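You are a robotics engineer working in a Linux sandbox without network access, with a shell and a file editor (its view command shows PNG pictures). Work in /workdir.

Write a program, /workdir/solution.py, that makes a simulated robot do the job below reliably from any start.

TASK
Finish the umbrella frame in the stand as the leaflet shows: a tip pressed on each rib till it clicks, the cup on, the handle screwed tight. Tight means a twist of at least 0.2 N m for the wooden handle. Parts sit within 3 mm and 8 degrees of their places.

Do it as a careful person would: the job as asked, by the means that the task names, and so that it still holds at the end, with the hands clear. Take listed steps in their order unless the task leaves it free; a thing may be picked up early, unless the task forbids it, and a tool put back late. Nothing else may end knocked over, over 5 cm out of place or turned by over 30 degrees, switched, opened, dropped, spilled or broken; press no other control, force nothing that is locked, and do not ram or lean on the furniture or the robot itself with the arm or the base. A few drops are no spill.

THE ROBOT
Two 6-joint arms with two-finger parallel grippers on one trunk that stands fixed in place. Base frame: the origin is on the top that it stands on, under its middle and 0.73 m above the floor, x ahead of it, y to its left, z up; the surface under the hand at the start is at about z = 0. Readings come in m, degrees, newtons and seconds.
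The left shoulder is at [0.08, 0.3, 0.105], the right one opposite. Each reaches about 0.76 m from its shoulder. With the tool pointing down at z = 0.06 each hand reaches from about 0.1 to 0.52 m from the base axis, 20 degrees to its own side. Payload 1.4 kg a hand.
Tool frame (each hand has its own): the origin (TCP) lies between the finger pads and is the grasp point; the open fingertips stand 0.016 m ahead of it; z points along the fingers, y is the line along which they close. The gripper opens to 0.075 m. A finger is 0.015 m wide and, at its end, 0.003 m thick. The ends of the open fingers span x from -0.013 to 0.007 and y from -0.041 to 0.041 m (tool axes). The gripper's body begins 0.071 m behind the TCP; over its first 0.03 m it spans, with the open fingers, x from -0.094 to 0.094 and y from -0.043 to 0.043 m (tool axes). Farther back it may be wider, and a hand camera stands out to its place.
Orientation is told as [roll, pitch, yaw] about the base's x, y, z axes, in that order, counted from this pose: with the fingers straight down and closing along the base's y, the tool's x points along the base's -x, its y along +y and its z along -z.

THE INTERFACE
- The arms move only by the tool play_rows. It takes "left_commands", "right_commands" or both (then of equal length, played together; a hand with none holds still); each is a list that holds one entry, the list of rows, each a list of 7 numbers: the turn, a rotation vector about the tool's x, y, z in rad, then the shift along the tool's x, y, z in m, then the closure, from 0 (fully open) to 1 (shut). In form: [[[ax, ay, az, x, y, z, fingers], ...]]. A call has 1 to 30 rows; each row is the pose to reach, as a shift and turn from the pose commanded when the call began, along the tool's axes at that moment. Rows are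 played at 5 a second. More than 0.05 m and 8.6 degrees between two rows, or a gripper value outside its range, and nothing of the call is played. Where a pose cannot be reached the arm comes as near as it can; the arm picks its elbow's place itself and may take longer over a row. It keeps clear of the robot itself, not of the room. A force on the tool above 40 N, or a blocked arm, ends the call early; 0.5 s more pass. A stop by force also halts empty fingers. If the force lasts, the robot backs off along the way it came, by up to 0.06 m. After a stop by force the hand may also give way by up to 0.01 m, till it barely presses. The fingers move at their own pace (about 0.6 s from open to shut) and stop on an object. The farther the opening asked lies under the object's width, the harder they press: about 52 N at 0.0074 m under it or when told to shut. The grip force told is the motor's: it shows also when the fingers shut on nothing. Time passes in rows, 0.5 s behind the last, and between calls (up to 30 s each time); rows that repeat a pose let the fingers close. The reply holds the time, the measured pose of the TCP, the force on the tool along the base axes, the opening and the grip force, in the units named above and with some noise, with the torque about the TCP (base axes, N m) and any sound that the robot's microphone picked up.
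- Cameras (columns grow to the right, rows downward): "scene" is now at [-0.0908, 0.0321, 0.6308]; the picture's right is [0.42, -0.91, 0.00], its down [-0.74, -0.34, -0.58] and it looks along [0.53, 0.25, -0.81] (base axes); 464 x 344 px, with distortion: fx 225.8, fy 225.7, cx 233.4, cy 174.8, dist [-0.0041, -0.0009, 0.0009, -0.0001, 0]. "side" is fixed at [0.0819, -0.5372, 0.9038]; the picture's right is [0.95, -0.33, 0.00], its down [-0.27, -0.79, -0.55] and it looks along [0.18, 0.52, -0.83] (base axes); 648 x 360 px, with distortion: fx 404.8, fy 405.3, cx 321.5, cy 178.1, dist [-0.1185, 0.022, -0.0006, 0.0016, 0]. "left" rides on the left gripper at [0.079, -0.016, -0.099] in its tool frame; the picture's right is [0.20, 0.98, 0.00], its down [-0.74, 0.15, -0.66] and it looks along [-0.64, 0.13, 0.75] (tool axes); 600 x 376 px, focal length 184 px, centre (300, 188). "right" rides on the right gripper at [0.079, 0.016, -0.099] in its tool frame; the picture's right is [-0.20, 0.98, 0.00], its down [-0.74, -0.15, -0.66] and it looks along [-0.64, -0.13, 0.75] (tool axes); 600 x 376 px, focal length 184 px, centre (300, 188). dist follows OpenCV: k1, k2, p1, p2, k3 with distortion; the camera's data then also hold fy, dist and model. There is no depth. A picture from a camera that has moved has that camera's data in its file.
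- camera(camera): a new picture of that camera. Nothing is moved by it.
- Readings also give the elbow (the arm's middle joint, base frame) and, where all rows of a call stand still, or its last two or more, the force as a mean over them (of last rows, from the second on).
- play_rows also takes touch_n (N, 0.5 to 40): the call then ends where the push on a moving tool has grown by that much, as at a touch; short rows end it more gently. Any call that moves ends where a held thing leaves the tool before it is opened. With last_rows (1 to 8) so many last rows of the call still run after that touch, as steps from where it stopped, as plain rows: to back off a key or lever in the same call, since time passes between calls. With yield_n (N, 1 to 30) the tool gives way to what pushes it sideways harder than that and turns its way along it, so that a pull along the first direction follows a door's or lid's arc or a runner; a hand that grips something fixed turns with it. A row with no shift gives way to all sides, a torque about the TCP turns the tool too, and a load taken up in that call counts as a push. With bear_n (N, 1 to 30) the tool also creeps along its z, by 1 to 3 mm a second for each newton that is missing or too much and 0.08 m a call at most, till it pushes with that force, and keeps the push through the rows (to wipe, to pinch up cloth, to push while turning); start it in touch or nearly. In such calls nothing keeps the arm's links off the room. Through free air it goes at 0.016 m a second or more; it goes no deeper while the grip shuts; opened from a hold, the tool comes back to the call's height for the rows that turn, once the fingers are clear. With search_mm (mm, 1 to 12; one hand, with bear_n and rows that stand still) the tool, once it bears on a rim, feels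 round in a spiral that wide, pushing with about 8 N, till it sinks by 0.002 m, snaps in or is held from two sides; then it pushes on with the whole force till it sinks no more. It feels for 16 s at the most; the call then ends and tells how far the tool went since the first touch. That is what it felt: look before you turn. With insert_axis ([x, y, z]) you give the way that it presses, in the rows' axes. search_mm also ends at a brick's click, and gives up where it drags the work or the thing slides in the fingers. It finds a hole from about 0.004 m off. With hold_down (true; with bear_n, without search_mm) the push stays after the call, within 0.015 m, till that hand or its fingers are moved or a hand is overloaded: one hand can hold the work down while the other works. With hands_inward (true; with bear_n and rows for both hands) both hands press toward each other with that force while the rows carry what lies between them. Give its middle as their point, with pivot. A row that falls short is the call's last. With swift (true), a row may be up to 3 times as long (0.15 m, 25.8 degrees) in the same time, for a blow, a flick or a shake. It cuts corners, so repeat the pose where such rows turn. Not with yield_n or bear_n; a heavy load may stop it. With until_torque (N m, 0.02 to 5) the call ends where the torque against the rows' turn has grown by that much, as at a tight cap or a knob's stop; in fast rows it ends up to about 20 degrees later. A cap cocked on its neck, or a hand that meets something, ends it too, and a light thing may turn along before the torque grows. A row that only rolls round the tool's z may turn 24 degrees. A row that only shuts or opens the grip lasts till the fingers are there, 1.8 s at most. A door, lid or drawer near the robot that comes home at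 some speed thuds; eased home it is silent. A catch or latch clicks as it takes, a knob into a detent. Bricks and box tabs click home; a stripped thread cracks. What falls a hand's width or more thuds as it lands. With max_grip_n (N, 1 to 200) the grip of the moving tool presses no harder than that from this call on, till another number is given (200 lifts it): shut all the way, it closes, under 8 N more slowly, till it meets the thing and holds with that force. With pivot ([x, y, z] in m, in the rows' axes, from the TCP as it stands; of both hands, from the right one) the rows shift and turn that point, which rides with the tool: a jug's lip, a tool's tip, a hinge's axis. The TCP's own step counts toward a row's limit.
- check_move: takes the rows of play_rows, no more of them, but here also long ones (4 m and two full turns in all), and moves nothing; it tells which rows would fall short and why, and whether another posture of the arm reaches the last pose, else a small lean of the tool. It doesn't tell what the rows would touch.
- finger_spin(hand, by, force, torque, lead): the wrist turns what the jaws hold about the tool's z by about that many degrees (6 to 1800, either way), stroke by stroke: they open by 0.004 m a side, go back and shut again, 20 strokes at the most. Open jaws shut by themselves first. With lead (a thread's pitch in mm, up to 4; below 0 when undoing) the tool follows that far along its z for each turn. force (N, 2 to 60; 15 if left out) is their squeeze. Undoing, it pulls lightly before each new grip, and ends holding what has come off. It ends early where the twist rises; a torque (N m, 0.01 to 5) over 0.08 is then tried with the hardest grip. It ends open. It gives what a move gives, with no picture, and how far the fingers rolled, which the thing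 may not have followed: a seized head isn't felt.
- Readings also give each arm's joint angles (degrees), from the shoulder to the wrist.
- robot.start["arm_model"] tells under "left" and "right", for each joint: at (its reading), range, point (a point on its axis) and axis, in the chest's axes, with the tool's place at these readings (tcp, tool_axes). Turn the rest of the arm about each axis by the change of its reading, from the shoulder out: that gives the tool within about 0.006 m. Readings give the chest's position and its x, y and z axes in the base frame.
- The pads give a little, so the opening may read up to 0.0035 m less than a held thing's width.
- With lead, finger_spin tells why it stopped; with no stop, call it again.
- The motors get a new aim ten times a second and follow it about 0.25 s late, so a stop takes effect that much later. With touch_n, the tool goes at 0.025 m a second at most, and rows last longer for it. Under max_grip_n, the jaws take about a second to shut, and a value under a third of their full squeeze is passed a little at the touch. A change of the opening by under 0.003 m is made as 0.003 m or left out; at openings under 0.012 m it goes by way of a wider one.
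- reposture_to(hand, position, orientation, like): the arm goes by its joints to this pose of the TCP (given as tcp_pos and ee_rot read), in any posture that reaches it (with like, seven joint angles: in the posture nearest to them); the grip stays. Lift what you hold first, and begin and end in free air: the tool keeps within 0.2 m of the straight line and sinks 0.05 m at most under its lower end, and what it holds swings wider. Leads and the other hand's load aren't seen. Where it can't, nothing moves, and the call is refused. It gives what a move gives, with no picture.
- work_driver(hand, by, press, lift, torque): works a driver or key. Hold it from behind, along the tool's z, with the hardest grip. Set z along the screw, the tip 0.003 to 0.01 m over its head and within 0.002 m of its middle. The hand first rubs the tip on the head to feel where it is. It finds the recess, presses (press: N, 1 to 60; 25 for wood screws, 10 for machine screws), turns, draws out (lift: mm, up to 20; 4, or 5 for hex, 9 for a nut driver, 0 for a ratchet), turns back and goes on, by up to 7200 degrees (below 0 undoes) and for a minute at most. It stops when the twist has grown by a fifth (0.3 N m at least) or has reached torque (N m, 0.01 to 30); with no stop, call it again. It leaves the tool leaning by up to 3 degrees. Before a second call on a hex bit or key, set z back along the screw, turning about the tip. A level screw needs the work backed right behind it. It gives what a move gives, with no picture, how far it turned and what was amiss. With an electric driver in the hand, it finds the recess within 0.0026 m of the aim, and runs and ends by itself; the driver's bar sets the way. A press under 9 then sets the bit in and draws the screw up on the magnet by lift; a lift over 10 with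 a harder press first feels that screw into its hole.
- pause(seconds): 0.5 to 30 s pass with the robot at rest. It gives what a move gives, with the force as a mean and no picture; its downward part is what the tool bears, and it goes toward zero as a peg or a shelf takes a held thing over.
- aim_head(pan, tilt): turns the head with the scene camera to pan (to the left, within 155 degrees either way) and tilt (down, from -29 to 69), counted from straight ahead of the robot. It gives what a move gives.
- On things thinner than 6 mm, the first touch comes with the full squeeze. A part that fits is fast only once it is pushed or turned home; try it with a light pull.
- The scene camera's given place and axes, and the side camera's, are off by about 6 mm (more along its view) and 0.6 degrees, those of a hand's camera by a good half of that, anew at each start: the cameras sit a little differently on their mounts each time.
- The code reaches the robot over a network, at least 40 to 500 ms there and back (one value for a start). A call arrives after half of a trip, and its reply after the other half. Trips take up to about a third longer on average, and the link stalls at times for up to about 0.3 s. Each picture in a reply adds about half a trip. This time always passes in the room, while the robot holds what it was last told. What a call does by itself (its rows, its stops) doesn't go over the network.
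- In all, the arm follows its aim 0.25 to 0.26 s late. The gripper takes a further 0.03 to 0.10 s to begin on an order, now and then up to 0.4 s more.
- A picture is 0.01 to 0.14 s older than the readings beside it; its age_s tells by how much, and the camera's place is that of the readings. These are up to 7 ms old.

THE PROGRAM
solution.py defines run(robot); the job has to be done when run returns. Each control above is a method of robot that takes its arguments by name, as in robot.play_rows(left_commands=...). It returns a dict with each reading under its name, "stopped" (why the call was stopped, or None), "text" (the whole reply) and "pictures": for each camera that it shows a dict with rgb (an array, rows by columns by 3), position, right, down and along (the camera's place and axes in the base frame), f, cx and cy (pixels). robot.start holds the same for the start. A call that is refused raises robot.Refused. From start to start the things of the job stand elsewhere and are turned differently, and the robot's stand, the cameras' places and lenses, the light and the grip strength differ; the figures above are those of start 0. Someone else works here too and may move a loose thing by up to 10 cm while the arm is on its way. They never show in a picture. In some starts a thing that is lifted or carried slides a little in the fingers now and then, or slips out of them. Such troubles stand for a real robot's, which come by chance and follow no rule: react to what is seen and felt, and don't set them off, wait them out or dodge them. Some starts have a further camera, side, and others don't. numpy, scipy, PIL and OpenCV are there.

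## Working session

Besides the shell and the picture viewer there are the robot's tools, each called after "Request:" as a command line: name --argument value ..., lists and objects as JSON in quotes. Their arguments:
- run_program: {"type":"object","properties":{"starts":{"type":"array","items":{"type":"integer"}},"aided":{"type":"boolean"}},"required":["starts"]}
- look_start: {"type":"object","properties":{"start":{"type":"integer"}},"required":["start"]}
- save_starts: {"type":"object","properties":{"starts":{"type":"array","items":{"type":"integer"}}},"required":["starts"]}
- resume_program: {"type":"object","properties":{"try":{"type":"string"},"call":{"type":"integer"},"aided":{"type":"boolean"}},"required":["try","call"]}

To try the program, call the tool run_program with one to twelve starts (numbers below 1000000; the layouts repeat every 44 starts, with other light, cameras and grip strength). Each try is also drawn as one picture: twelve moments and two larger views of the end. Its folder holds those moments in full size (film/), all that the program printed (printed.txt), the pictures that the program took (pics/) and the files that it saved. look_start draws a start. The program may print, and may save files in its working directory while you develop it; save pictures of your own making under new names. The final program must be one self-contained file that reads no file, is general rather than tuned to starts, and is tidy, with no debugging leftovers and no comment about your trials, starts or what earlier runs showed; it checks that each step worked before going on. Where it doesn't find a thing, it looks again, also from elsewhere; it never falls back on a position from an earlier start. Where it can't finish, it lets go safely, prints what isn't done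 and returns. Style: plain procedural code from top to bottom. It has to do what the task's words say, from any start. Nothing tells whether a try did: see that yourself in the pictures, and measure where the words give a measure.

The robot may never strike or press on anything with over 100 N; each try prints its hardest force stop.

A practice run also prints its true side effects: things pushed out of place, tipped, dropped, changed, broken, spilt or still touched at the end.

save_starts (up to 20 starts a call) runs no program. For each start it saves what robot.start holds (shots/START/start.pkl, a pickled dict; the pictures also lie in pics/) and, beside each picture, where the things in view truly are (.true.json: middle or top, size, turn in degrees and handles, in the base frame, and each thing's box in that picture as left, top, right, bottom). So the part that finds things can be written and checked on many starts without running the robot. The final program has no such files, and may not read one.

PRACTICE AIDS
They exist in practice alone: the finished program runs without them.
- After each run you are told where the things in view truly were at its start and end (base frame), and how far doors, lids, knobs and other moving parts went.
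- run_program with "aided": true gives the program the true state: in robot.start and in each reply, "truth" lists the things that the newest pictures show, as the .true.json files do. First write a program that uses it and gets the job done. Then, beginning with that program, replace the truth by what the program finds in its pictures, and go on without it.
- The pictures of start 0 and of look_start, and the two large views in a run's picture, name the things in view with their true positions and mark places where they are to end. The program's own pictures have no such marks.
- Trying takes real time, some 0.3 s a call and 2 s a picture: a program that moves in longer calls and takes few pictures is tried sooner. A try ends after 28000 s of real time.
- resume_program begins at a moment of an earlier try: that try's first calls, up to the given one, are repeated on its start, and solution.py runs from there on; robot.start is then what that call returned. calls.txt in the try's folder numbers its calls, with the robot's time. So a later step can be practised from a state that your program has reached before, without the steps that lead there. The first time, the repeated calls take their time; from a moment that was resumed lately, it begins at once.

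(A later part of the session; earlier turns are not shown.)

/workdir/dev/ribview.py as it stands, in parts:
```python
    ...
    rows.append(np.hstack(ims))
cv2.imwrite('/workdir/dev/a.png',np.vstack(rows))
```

View /workdir/dev/c144.png

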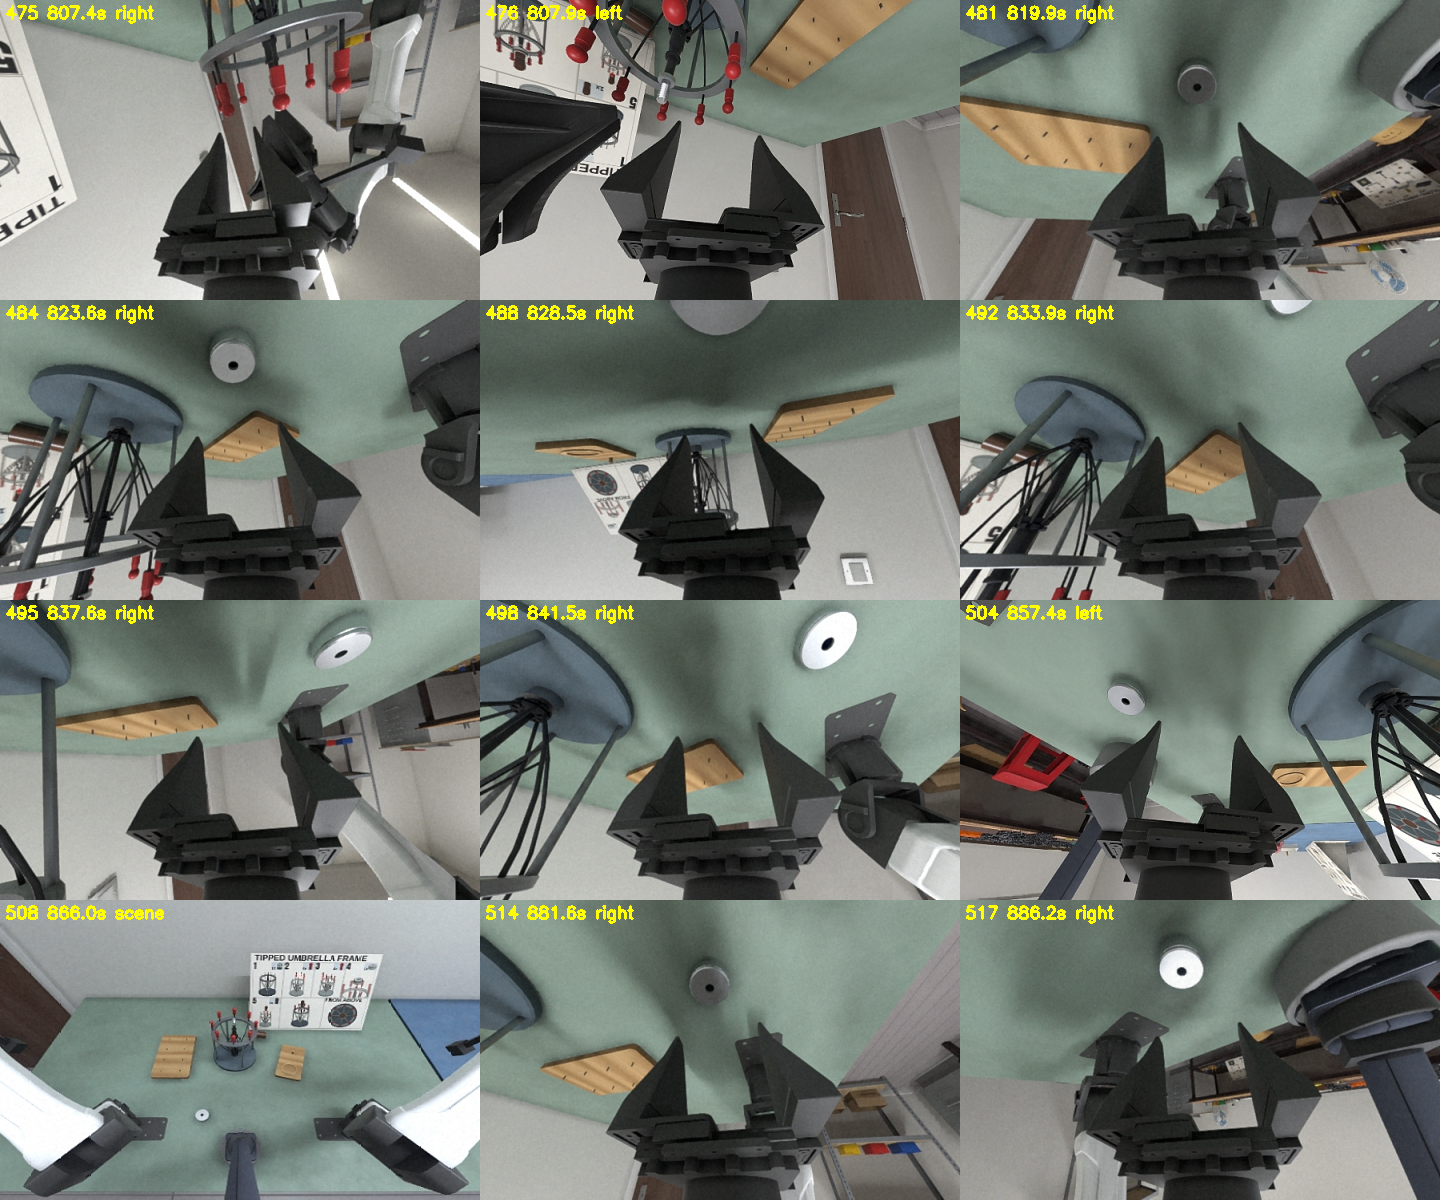

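View /workdir/dev/c146.png

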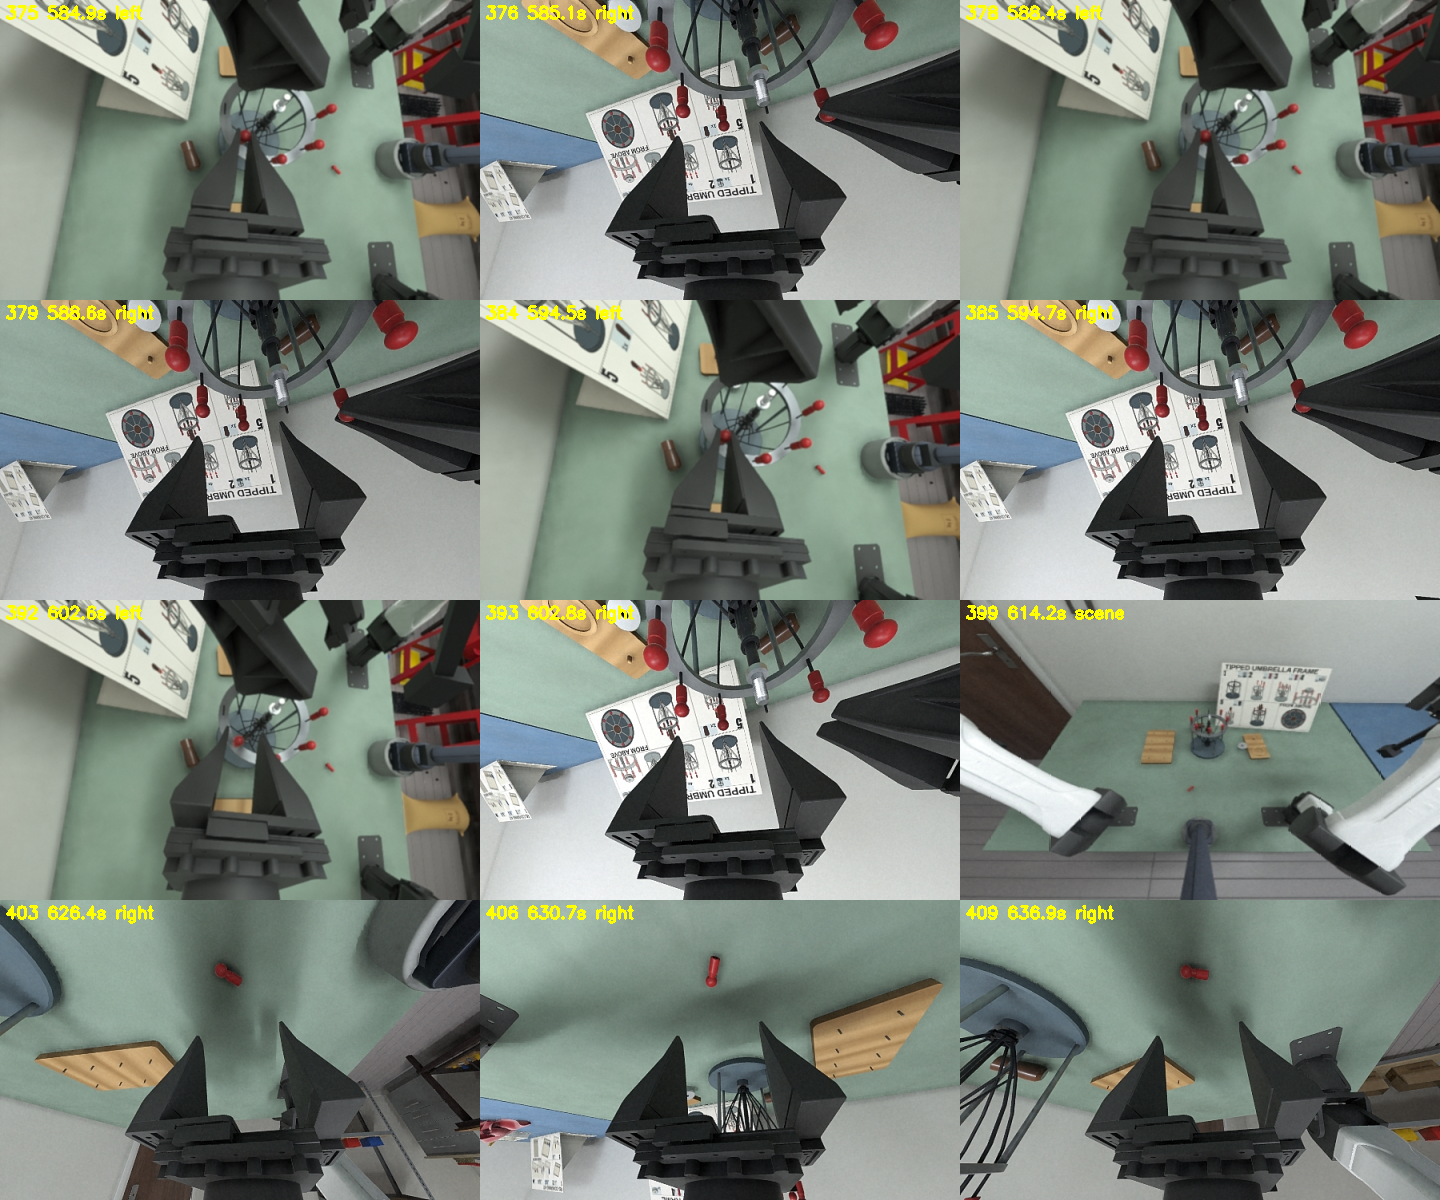

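View /workdir/dev/c147a.png

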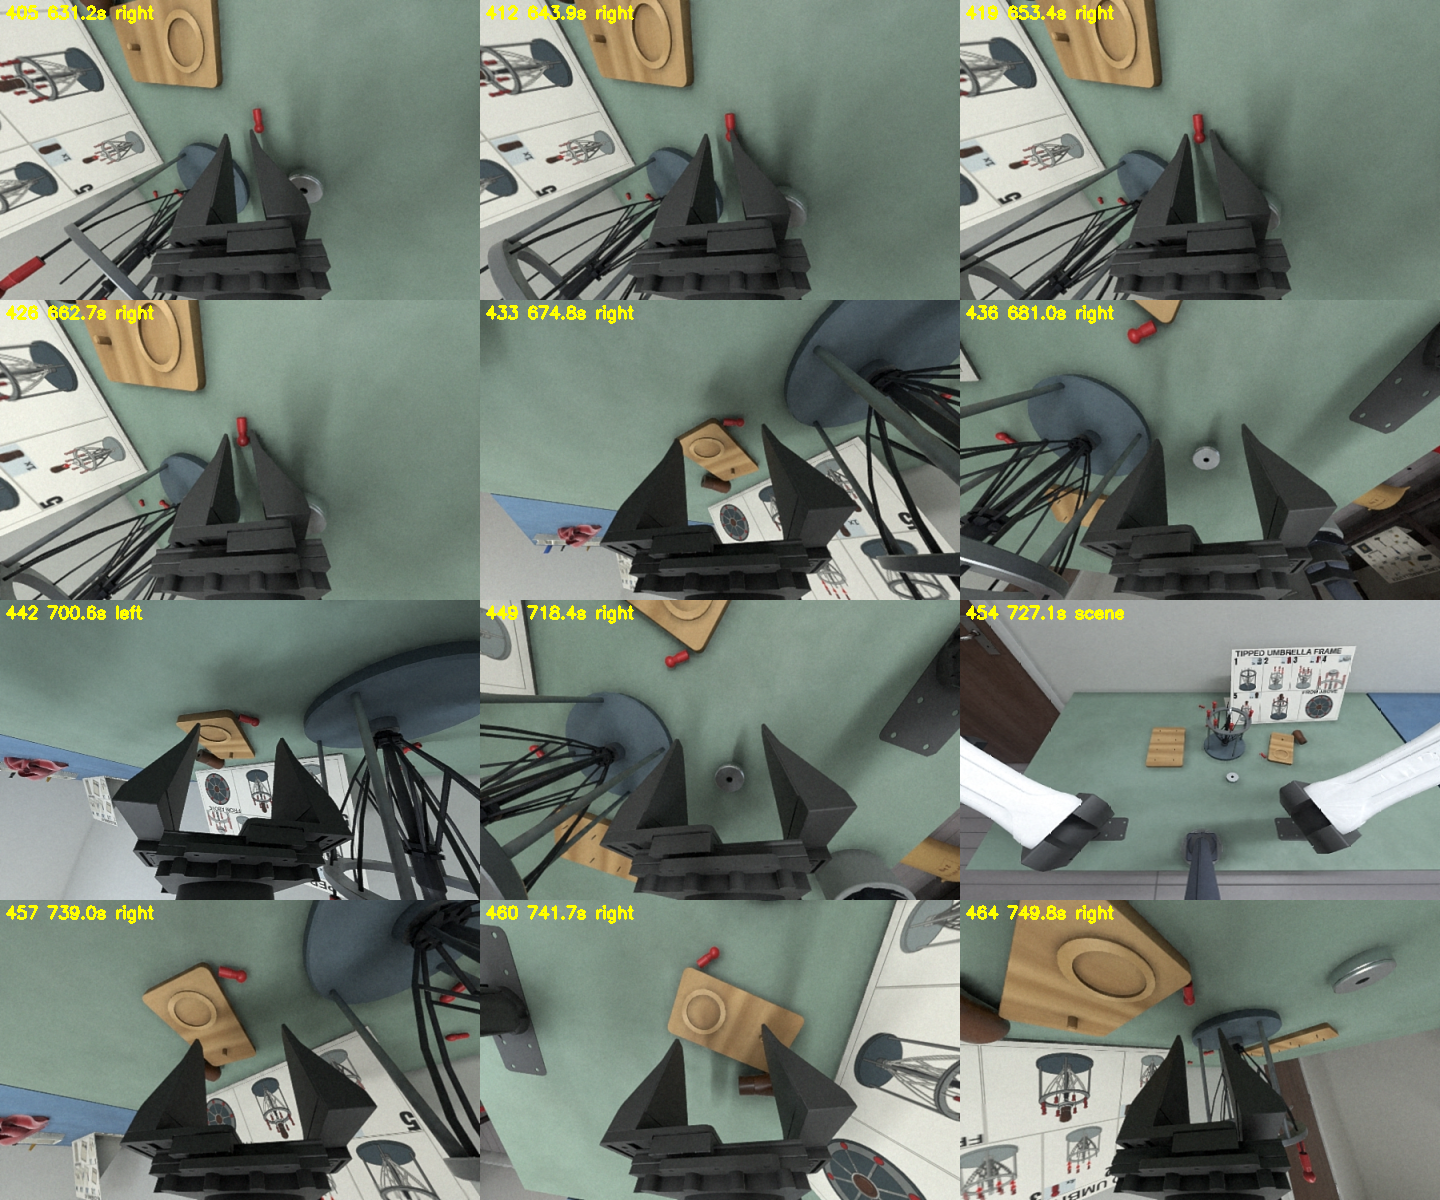

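View /workdir/dev/c147b.png

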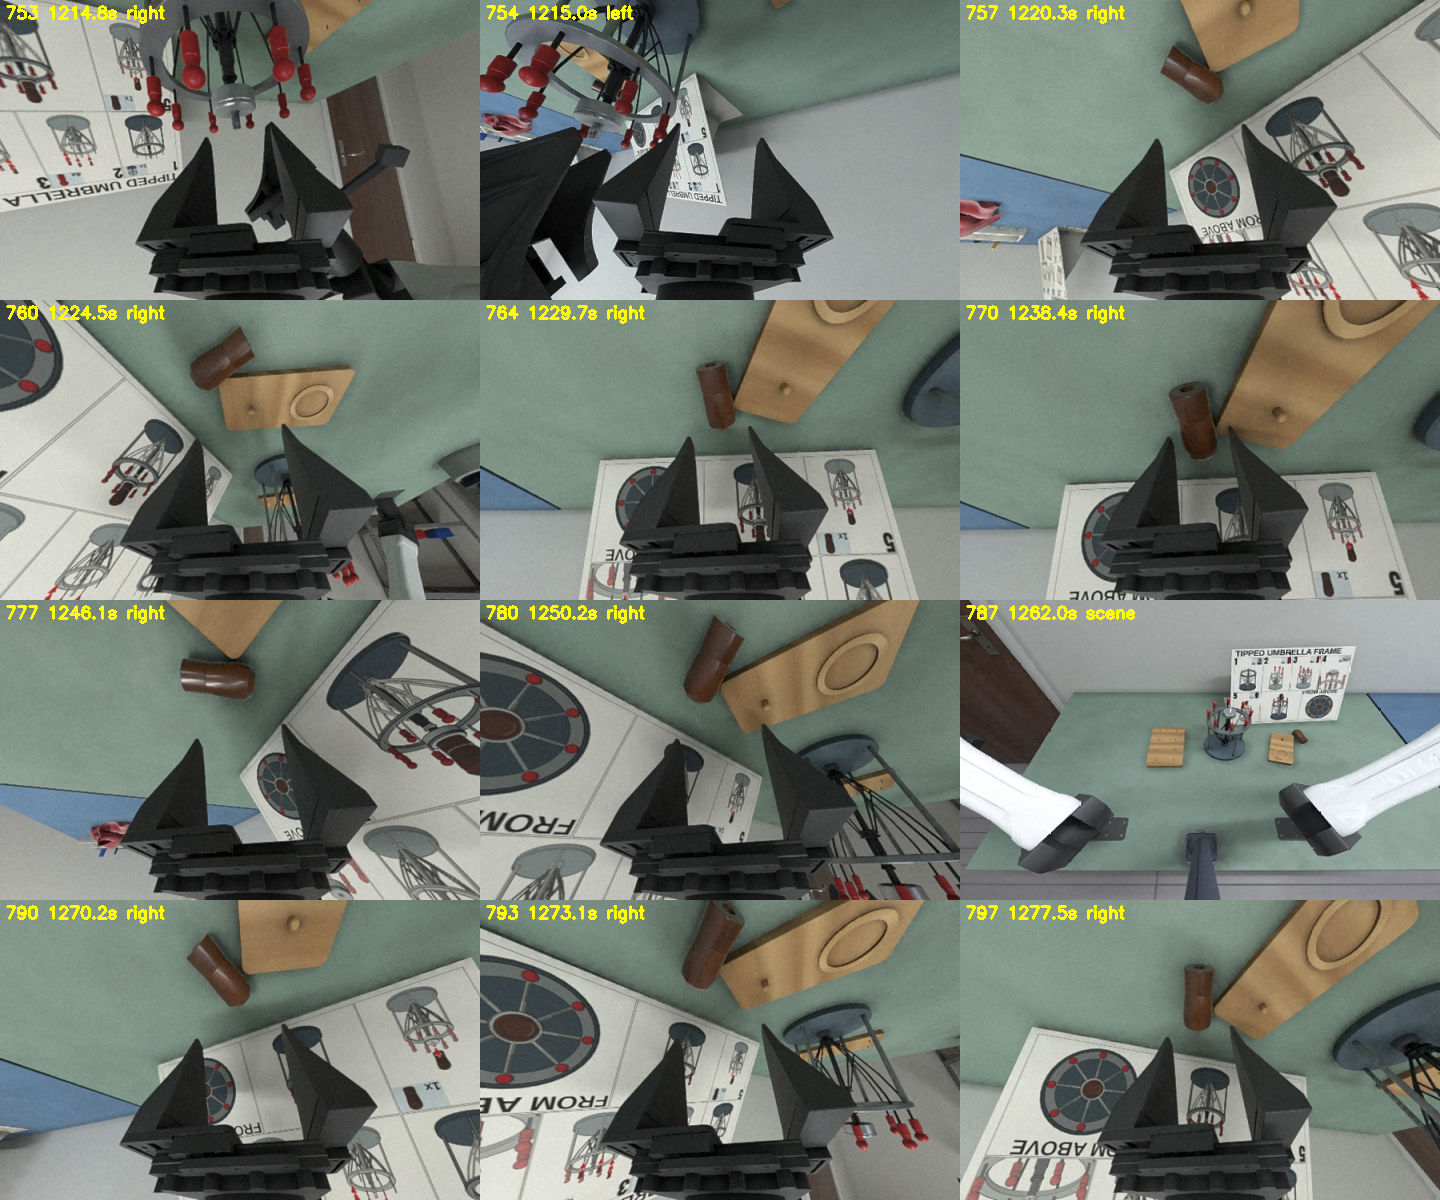

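View /workdir/dev/c148.png

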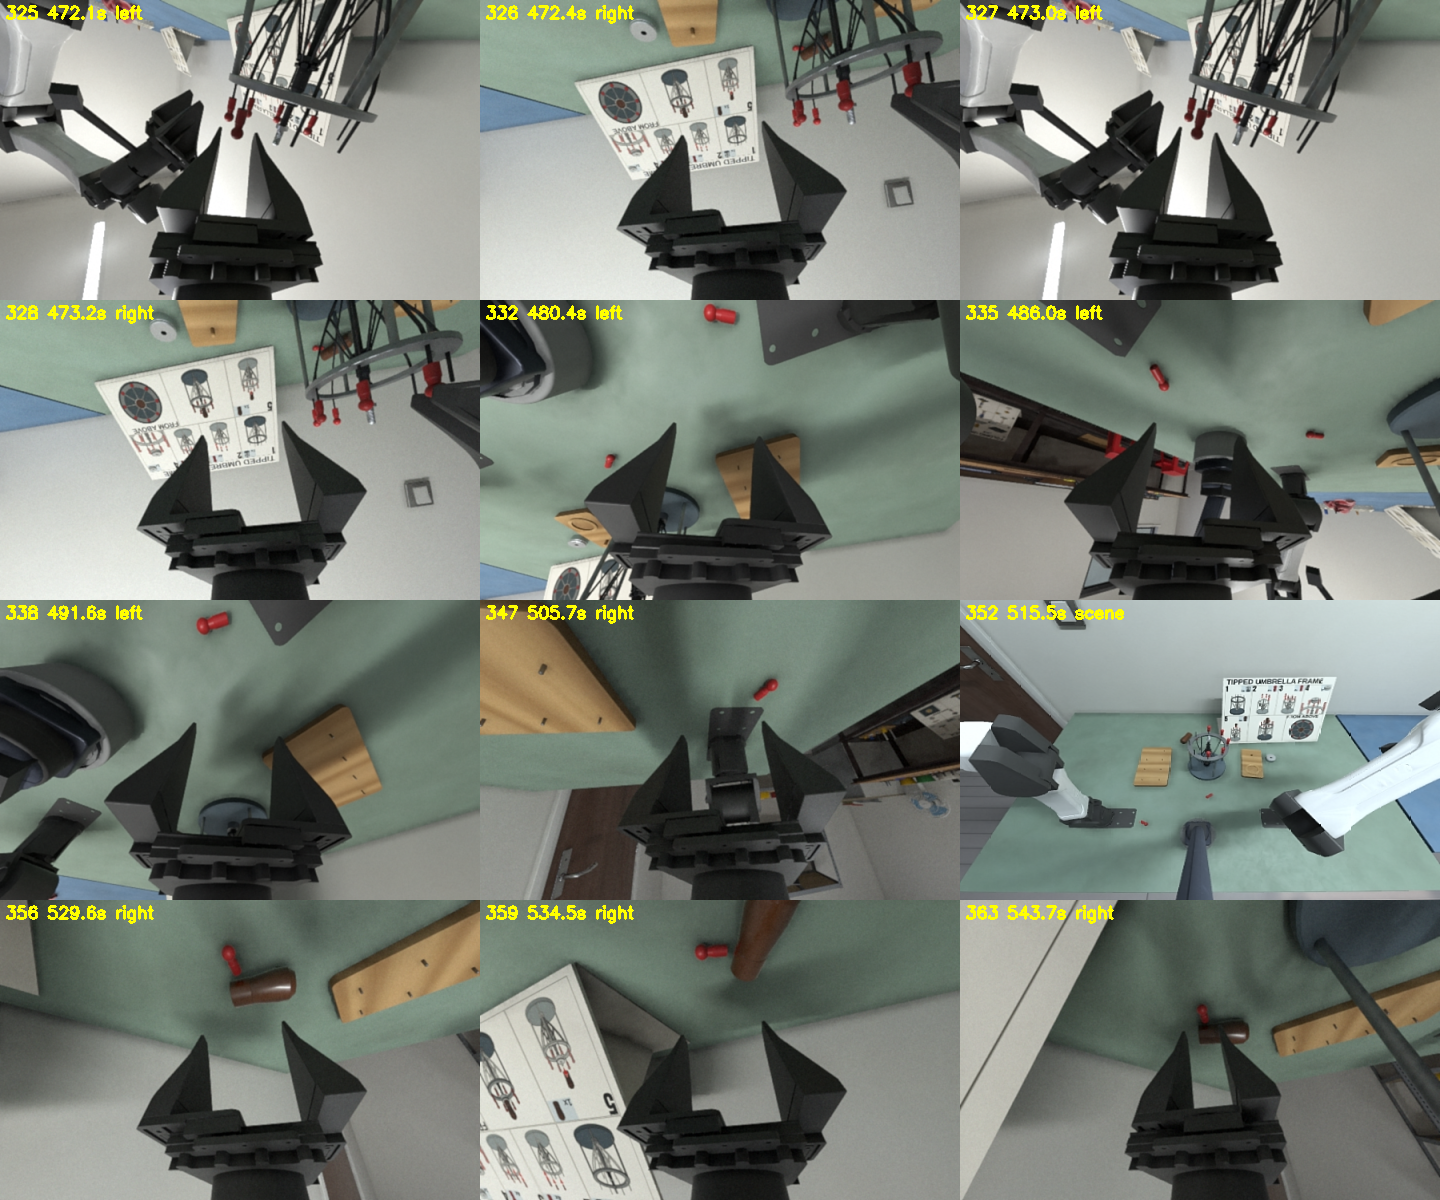

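View /workdir/dev/c150.png

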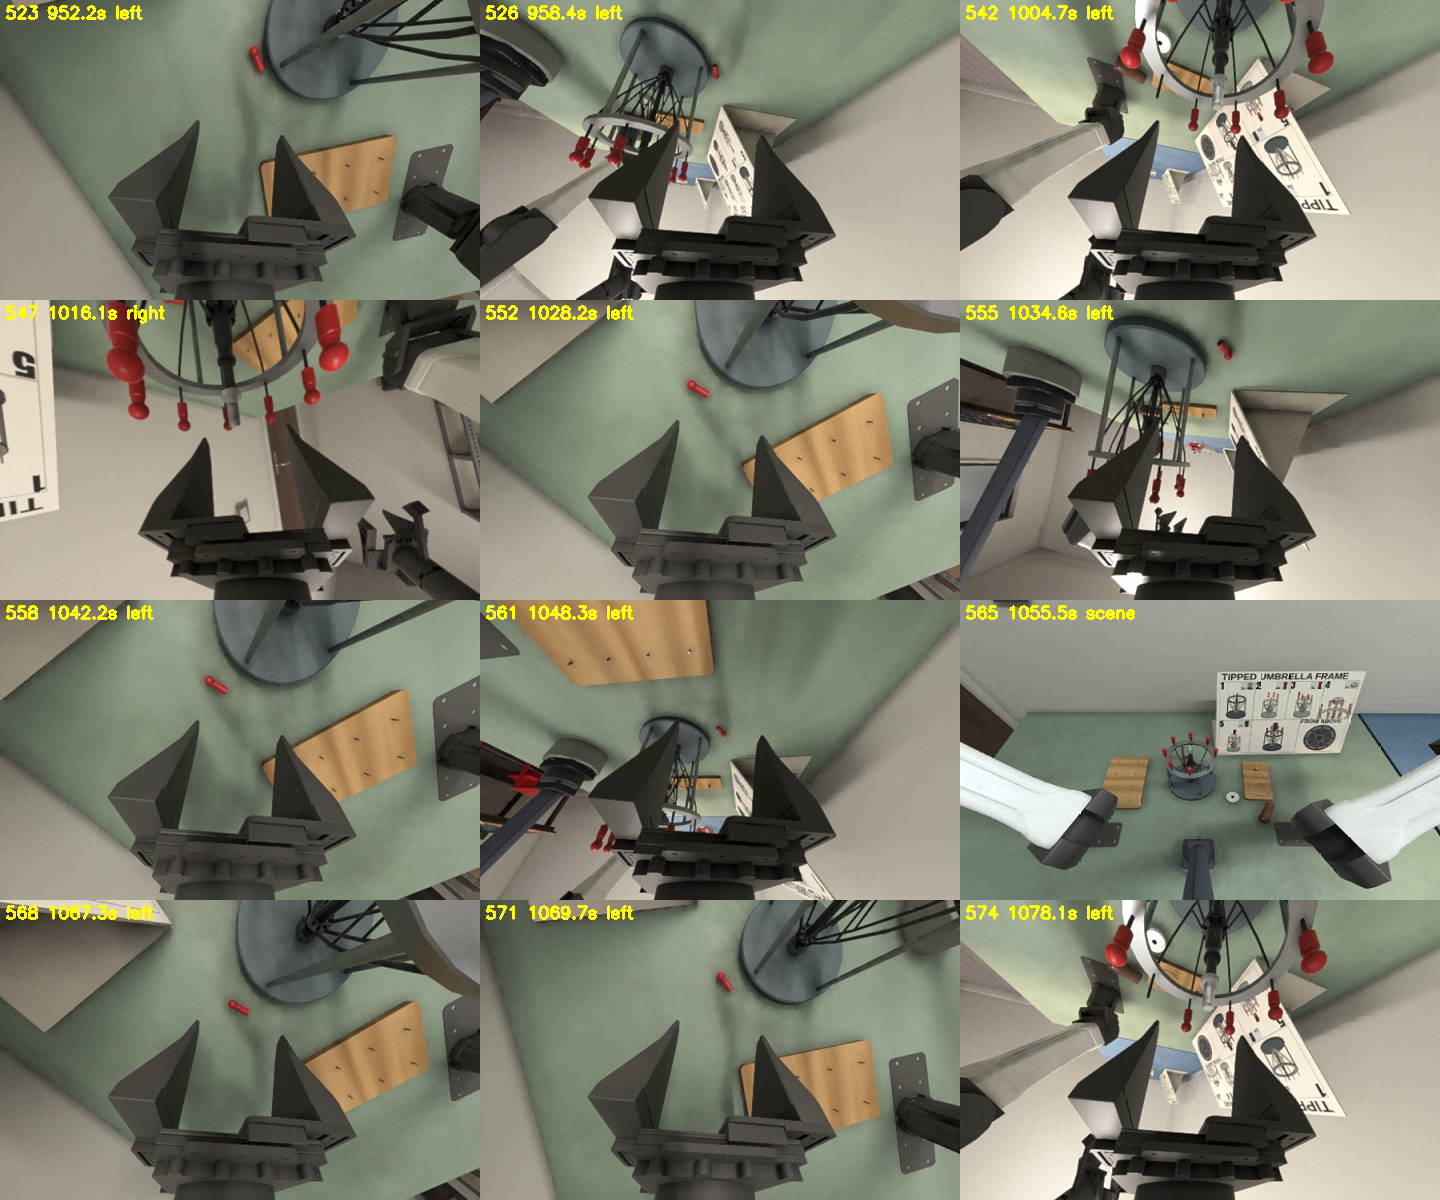

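View /workdir/dev/c179a.png

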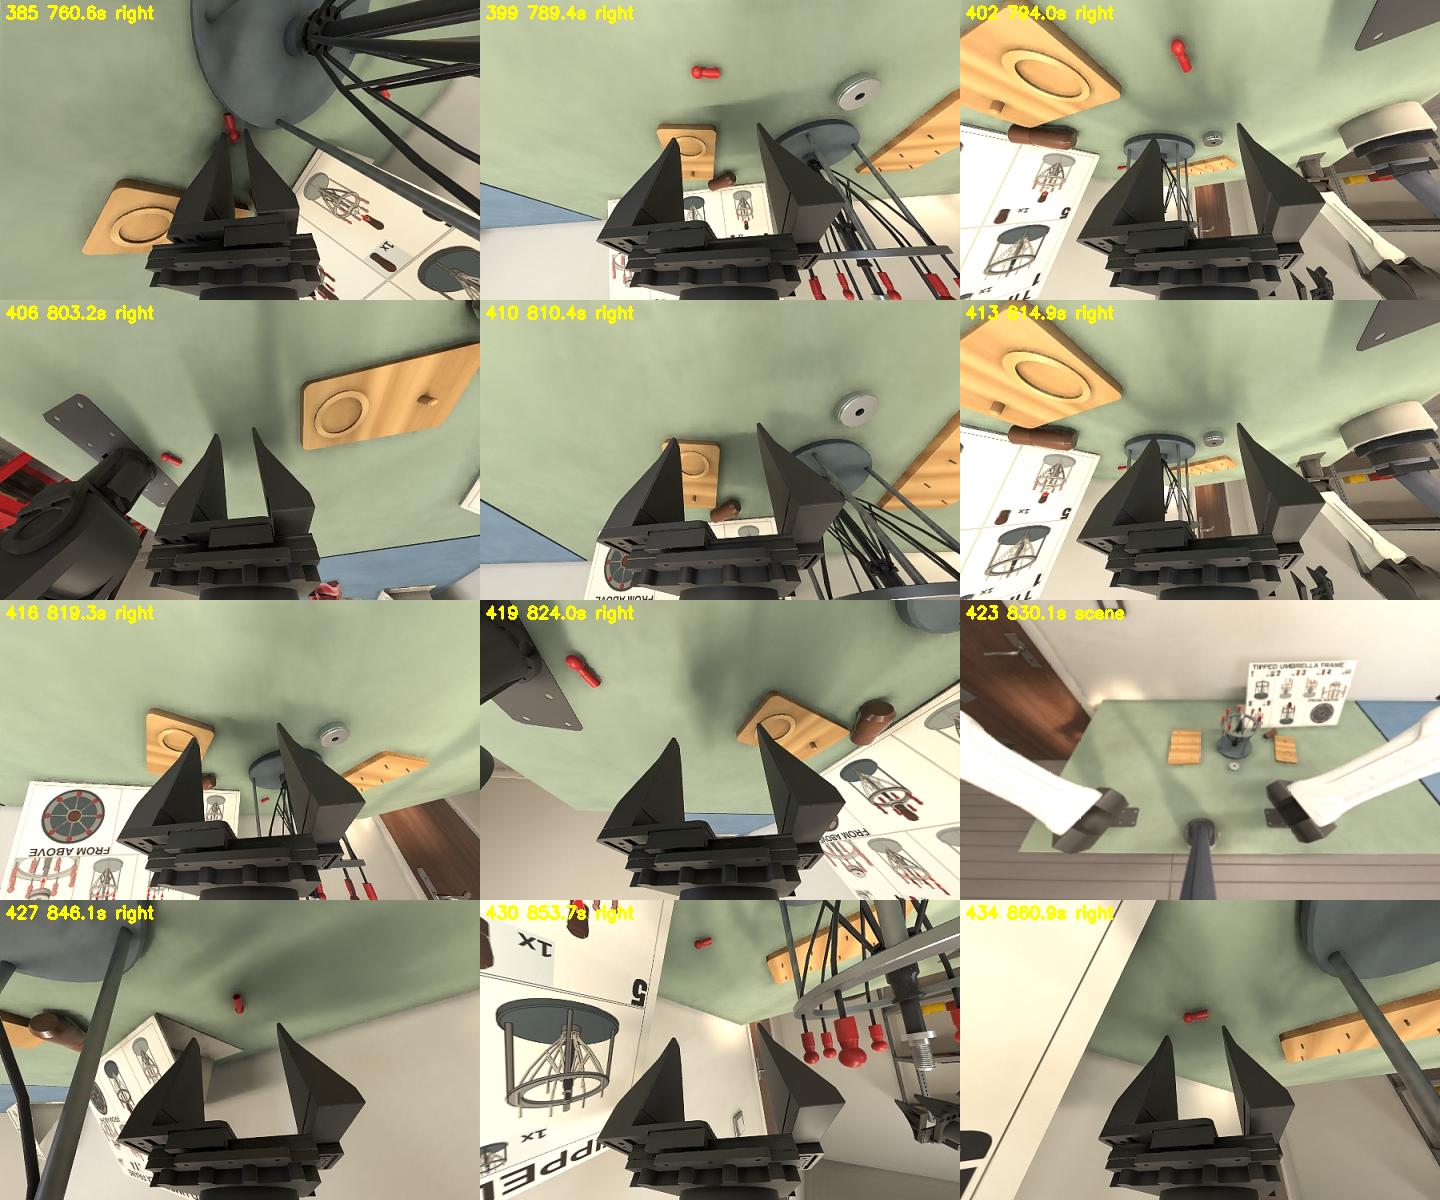

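View /workdir/dev/c179b.png

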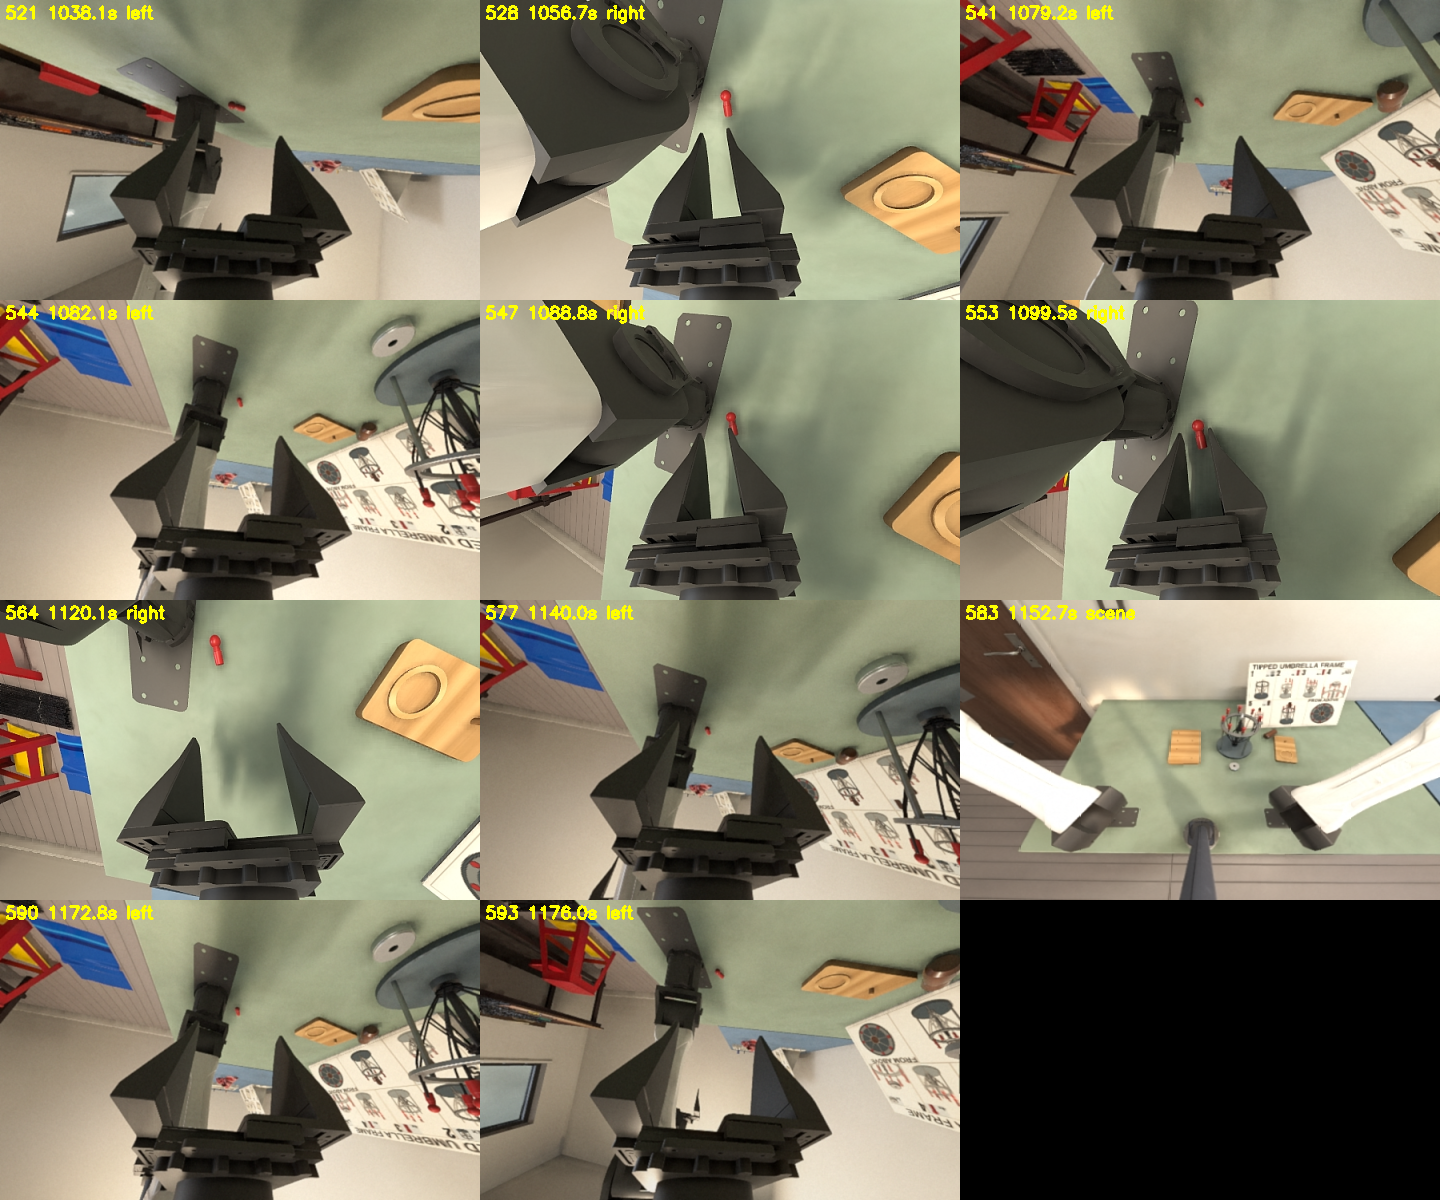

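```bash
cd /workdir && python3 - <<'E'
import glob, cv2, numpy as np
ims=[]
for s in (144,146,148,150):
    d=f'runs/063_start{s}/pics'
    sc=sorted(glob.glob(d+'/*scene.png'),key=lambda f:int(f.split('/')[-1].split('_')[0]))
    row=[]
    for f in (sc[-3], sc[-2], sc[-1]):
        im=cv2.imread(f); h,w=im.shape[:2]
        im=cv2.resize(im[int(h*.25):int(h*.85),int(w*.25):int(w*.78)],(520,400),interpolation=cv2.INTER_CUBIC)
        cv2.putText(im,f'{s} {f.split("/")[-1]}',(5,18),0,0.55,(0,255,255),2); row.append(im)
    ims.append(np.hstack(row))
cv2.imwrite('dev/a.png',np.vstack(ims))
E
```

```text
(no output)
```

View /workdir/dev/a.png

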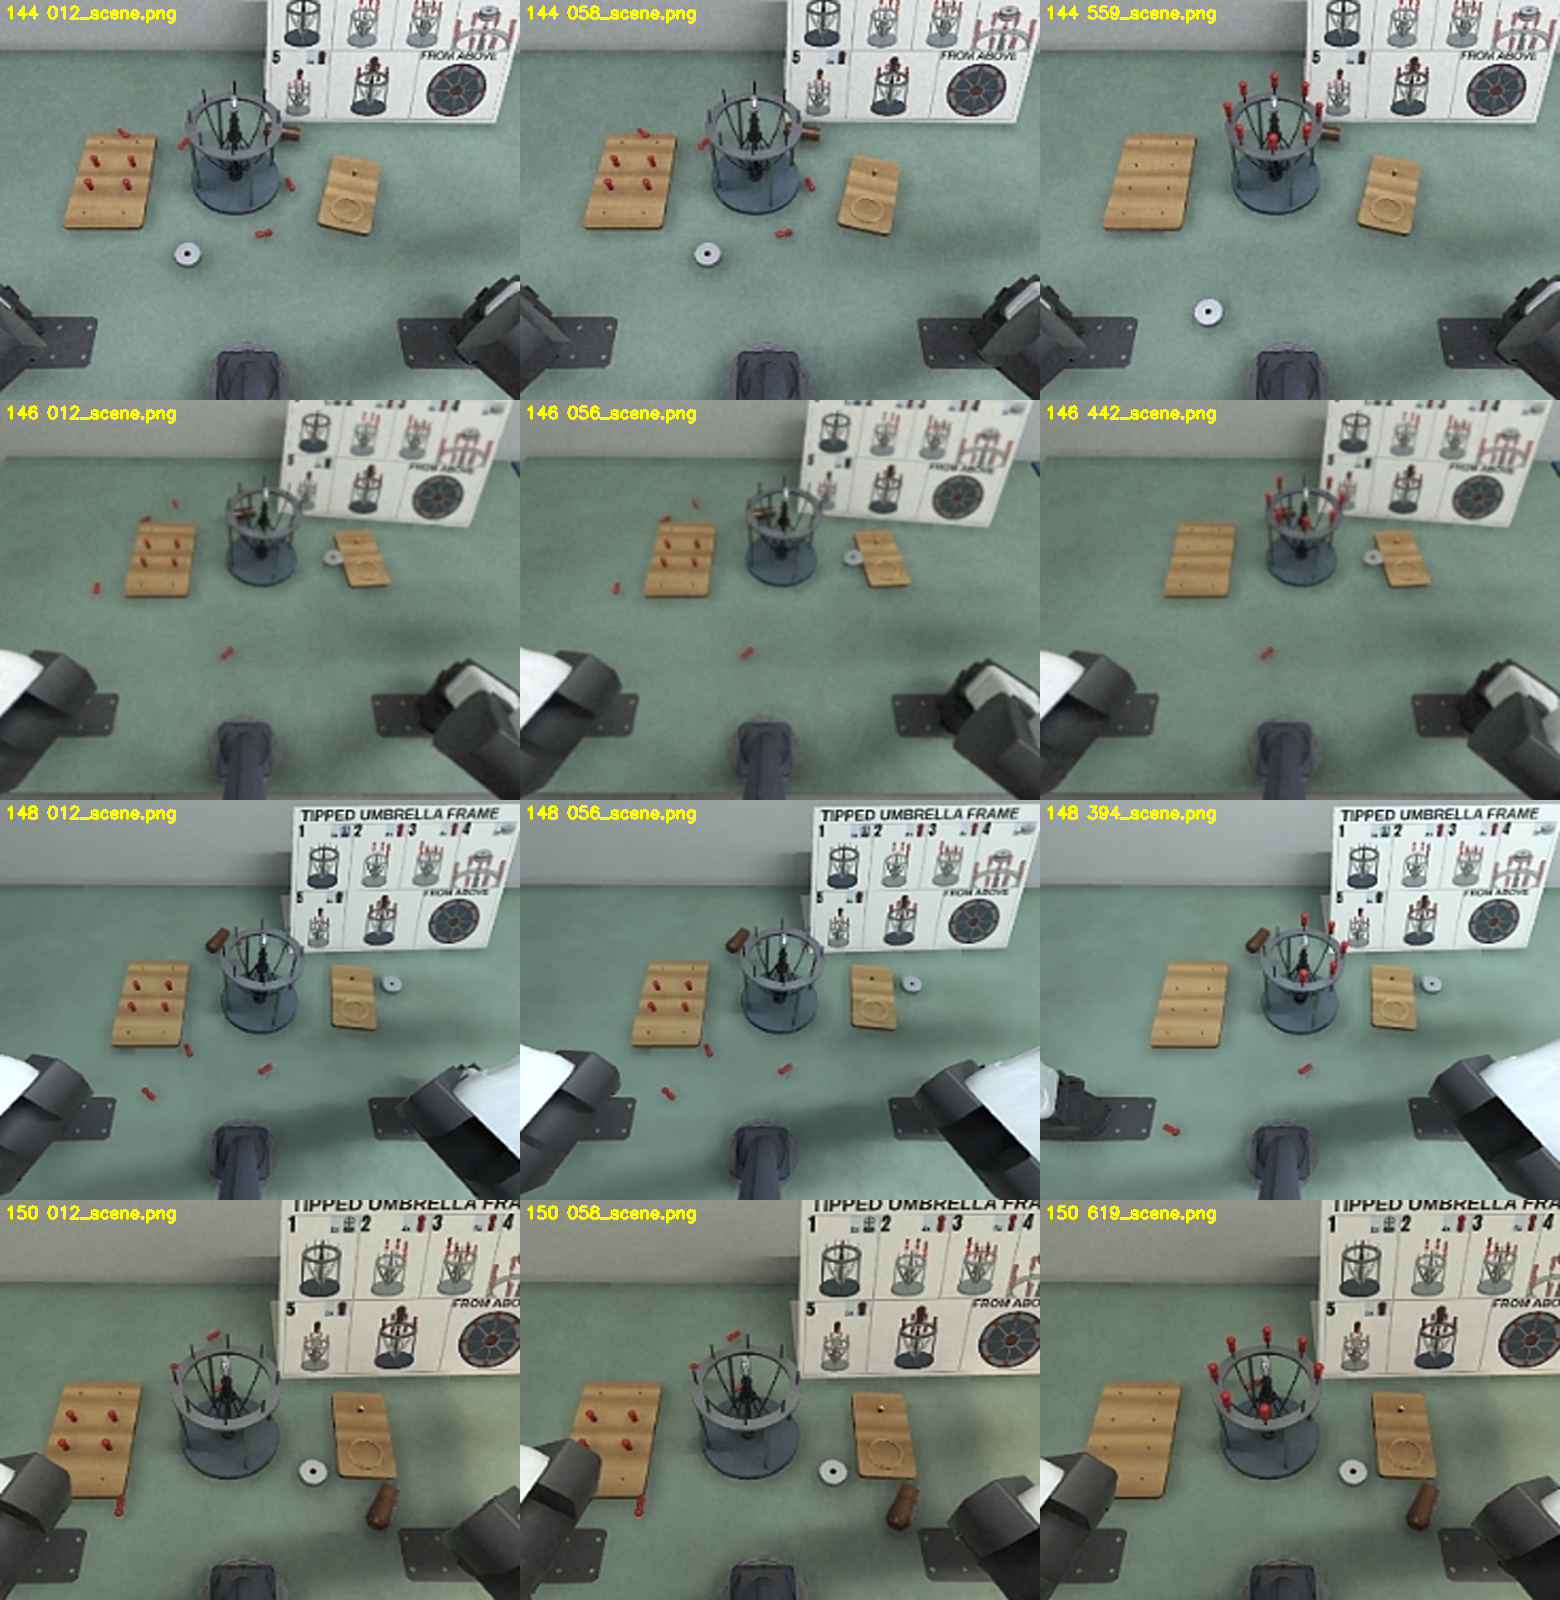

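```bash
cd /workdir && for s in 179 184 144 145 146 147 148 149 150 151 152 153; do echo -n "$s: "; ls -d runs/*_start$s | tr '\n' ' '; cmp -s runs/063_start$s/solution.py solution.py && echo "same file" || echo "differs"; done; ls -d runs/06[0-3]_* | tr '\n' ' '; echo; python3 -m py_compile solution.py && echo compiles; grep -n -E "open\(|truth|imwrite|pickle" solution.py | head
```

```text
179: runs/063_start179 same file
184: runs/063_start184 same file
144: runs/063_start144 same file
145: runs/063_start145 same file
146: runs/063_start146 same file
147: runs/063_start147 same file
148: runs/063_start148 same file
149: runs/063_start149 same file
150: runs/063_start150 same file
151: runs/063_start151 same file
152: runs/063_start152 same file
153: runs/063_start153 same file
runs/060_start109 runs/060_start110 runs/060_start111 runs/060_start112 runs/060_start113 runs/060_start114 runs/060_start115 runs/060_start116 runs/060_start117 runs/060_start118 runs/060_start119 runs/060_start304 runs/061_start132 runs/061_start133 runs/061_start134 runs/061_start135 runs/061_start136 runs/061_start137 runs/061_start138 runs/061_start139 runs/061_start140 runs/061_start141 runs/061_start142 runs/061_start143 runs/062_start114 runs/062_start117 runs/062_start135 runs/062_start140 runs/063_start144 runs/063_start145 runs/063_start146 runs/063_start147 runs/063_start148 runs/063_start149 runs/063_start150 runs/063_start151 runs/063_start152 runs/063_start153 runs/063_start179 runs/063_start184 
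compiles
```

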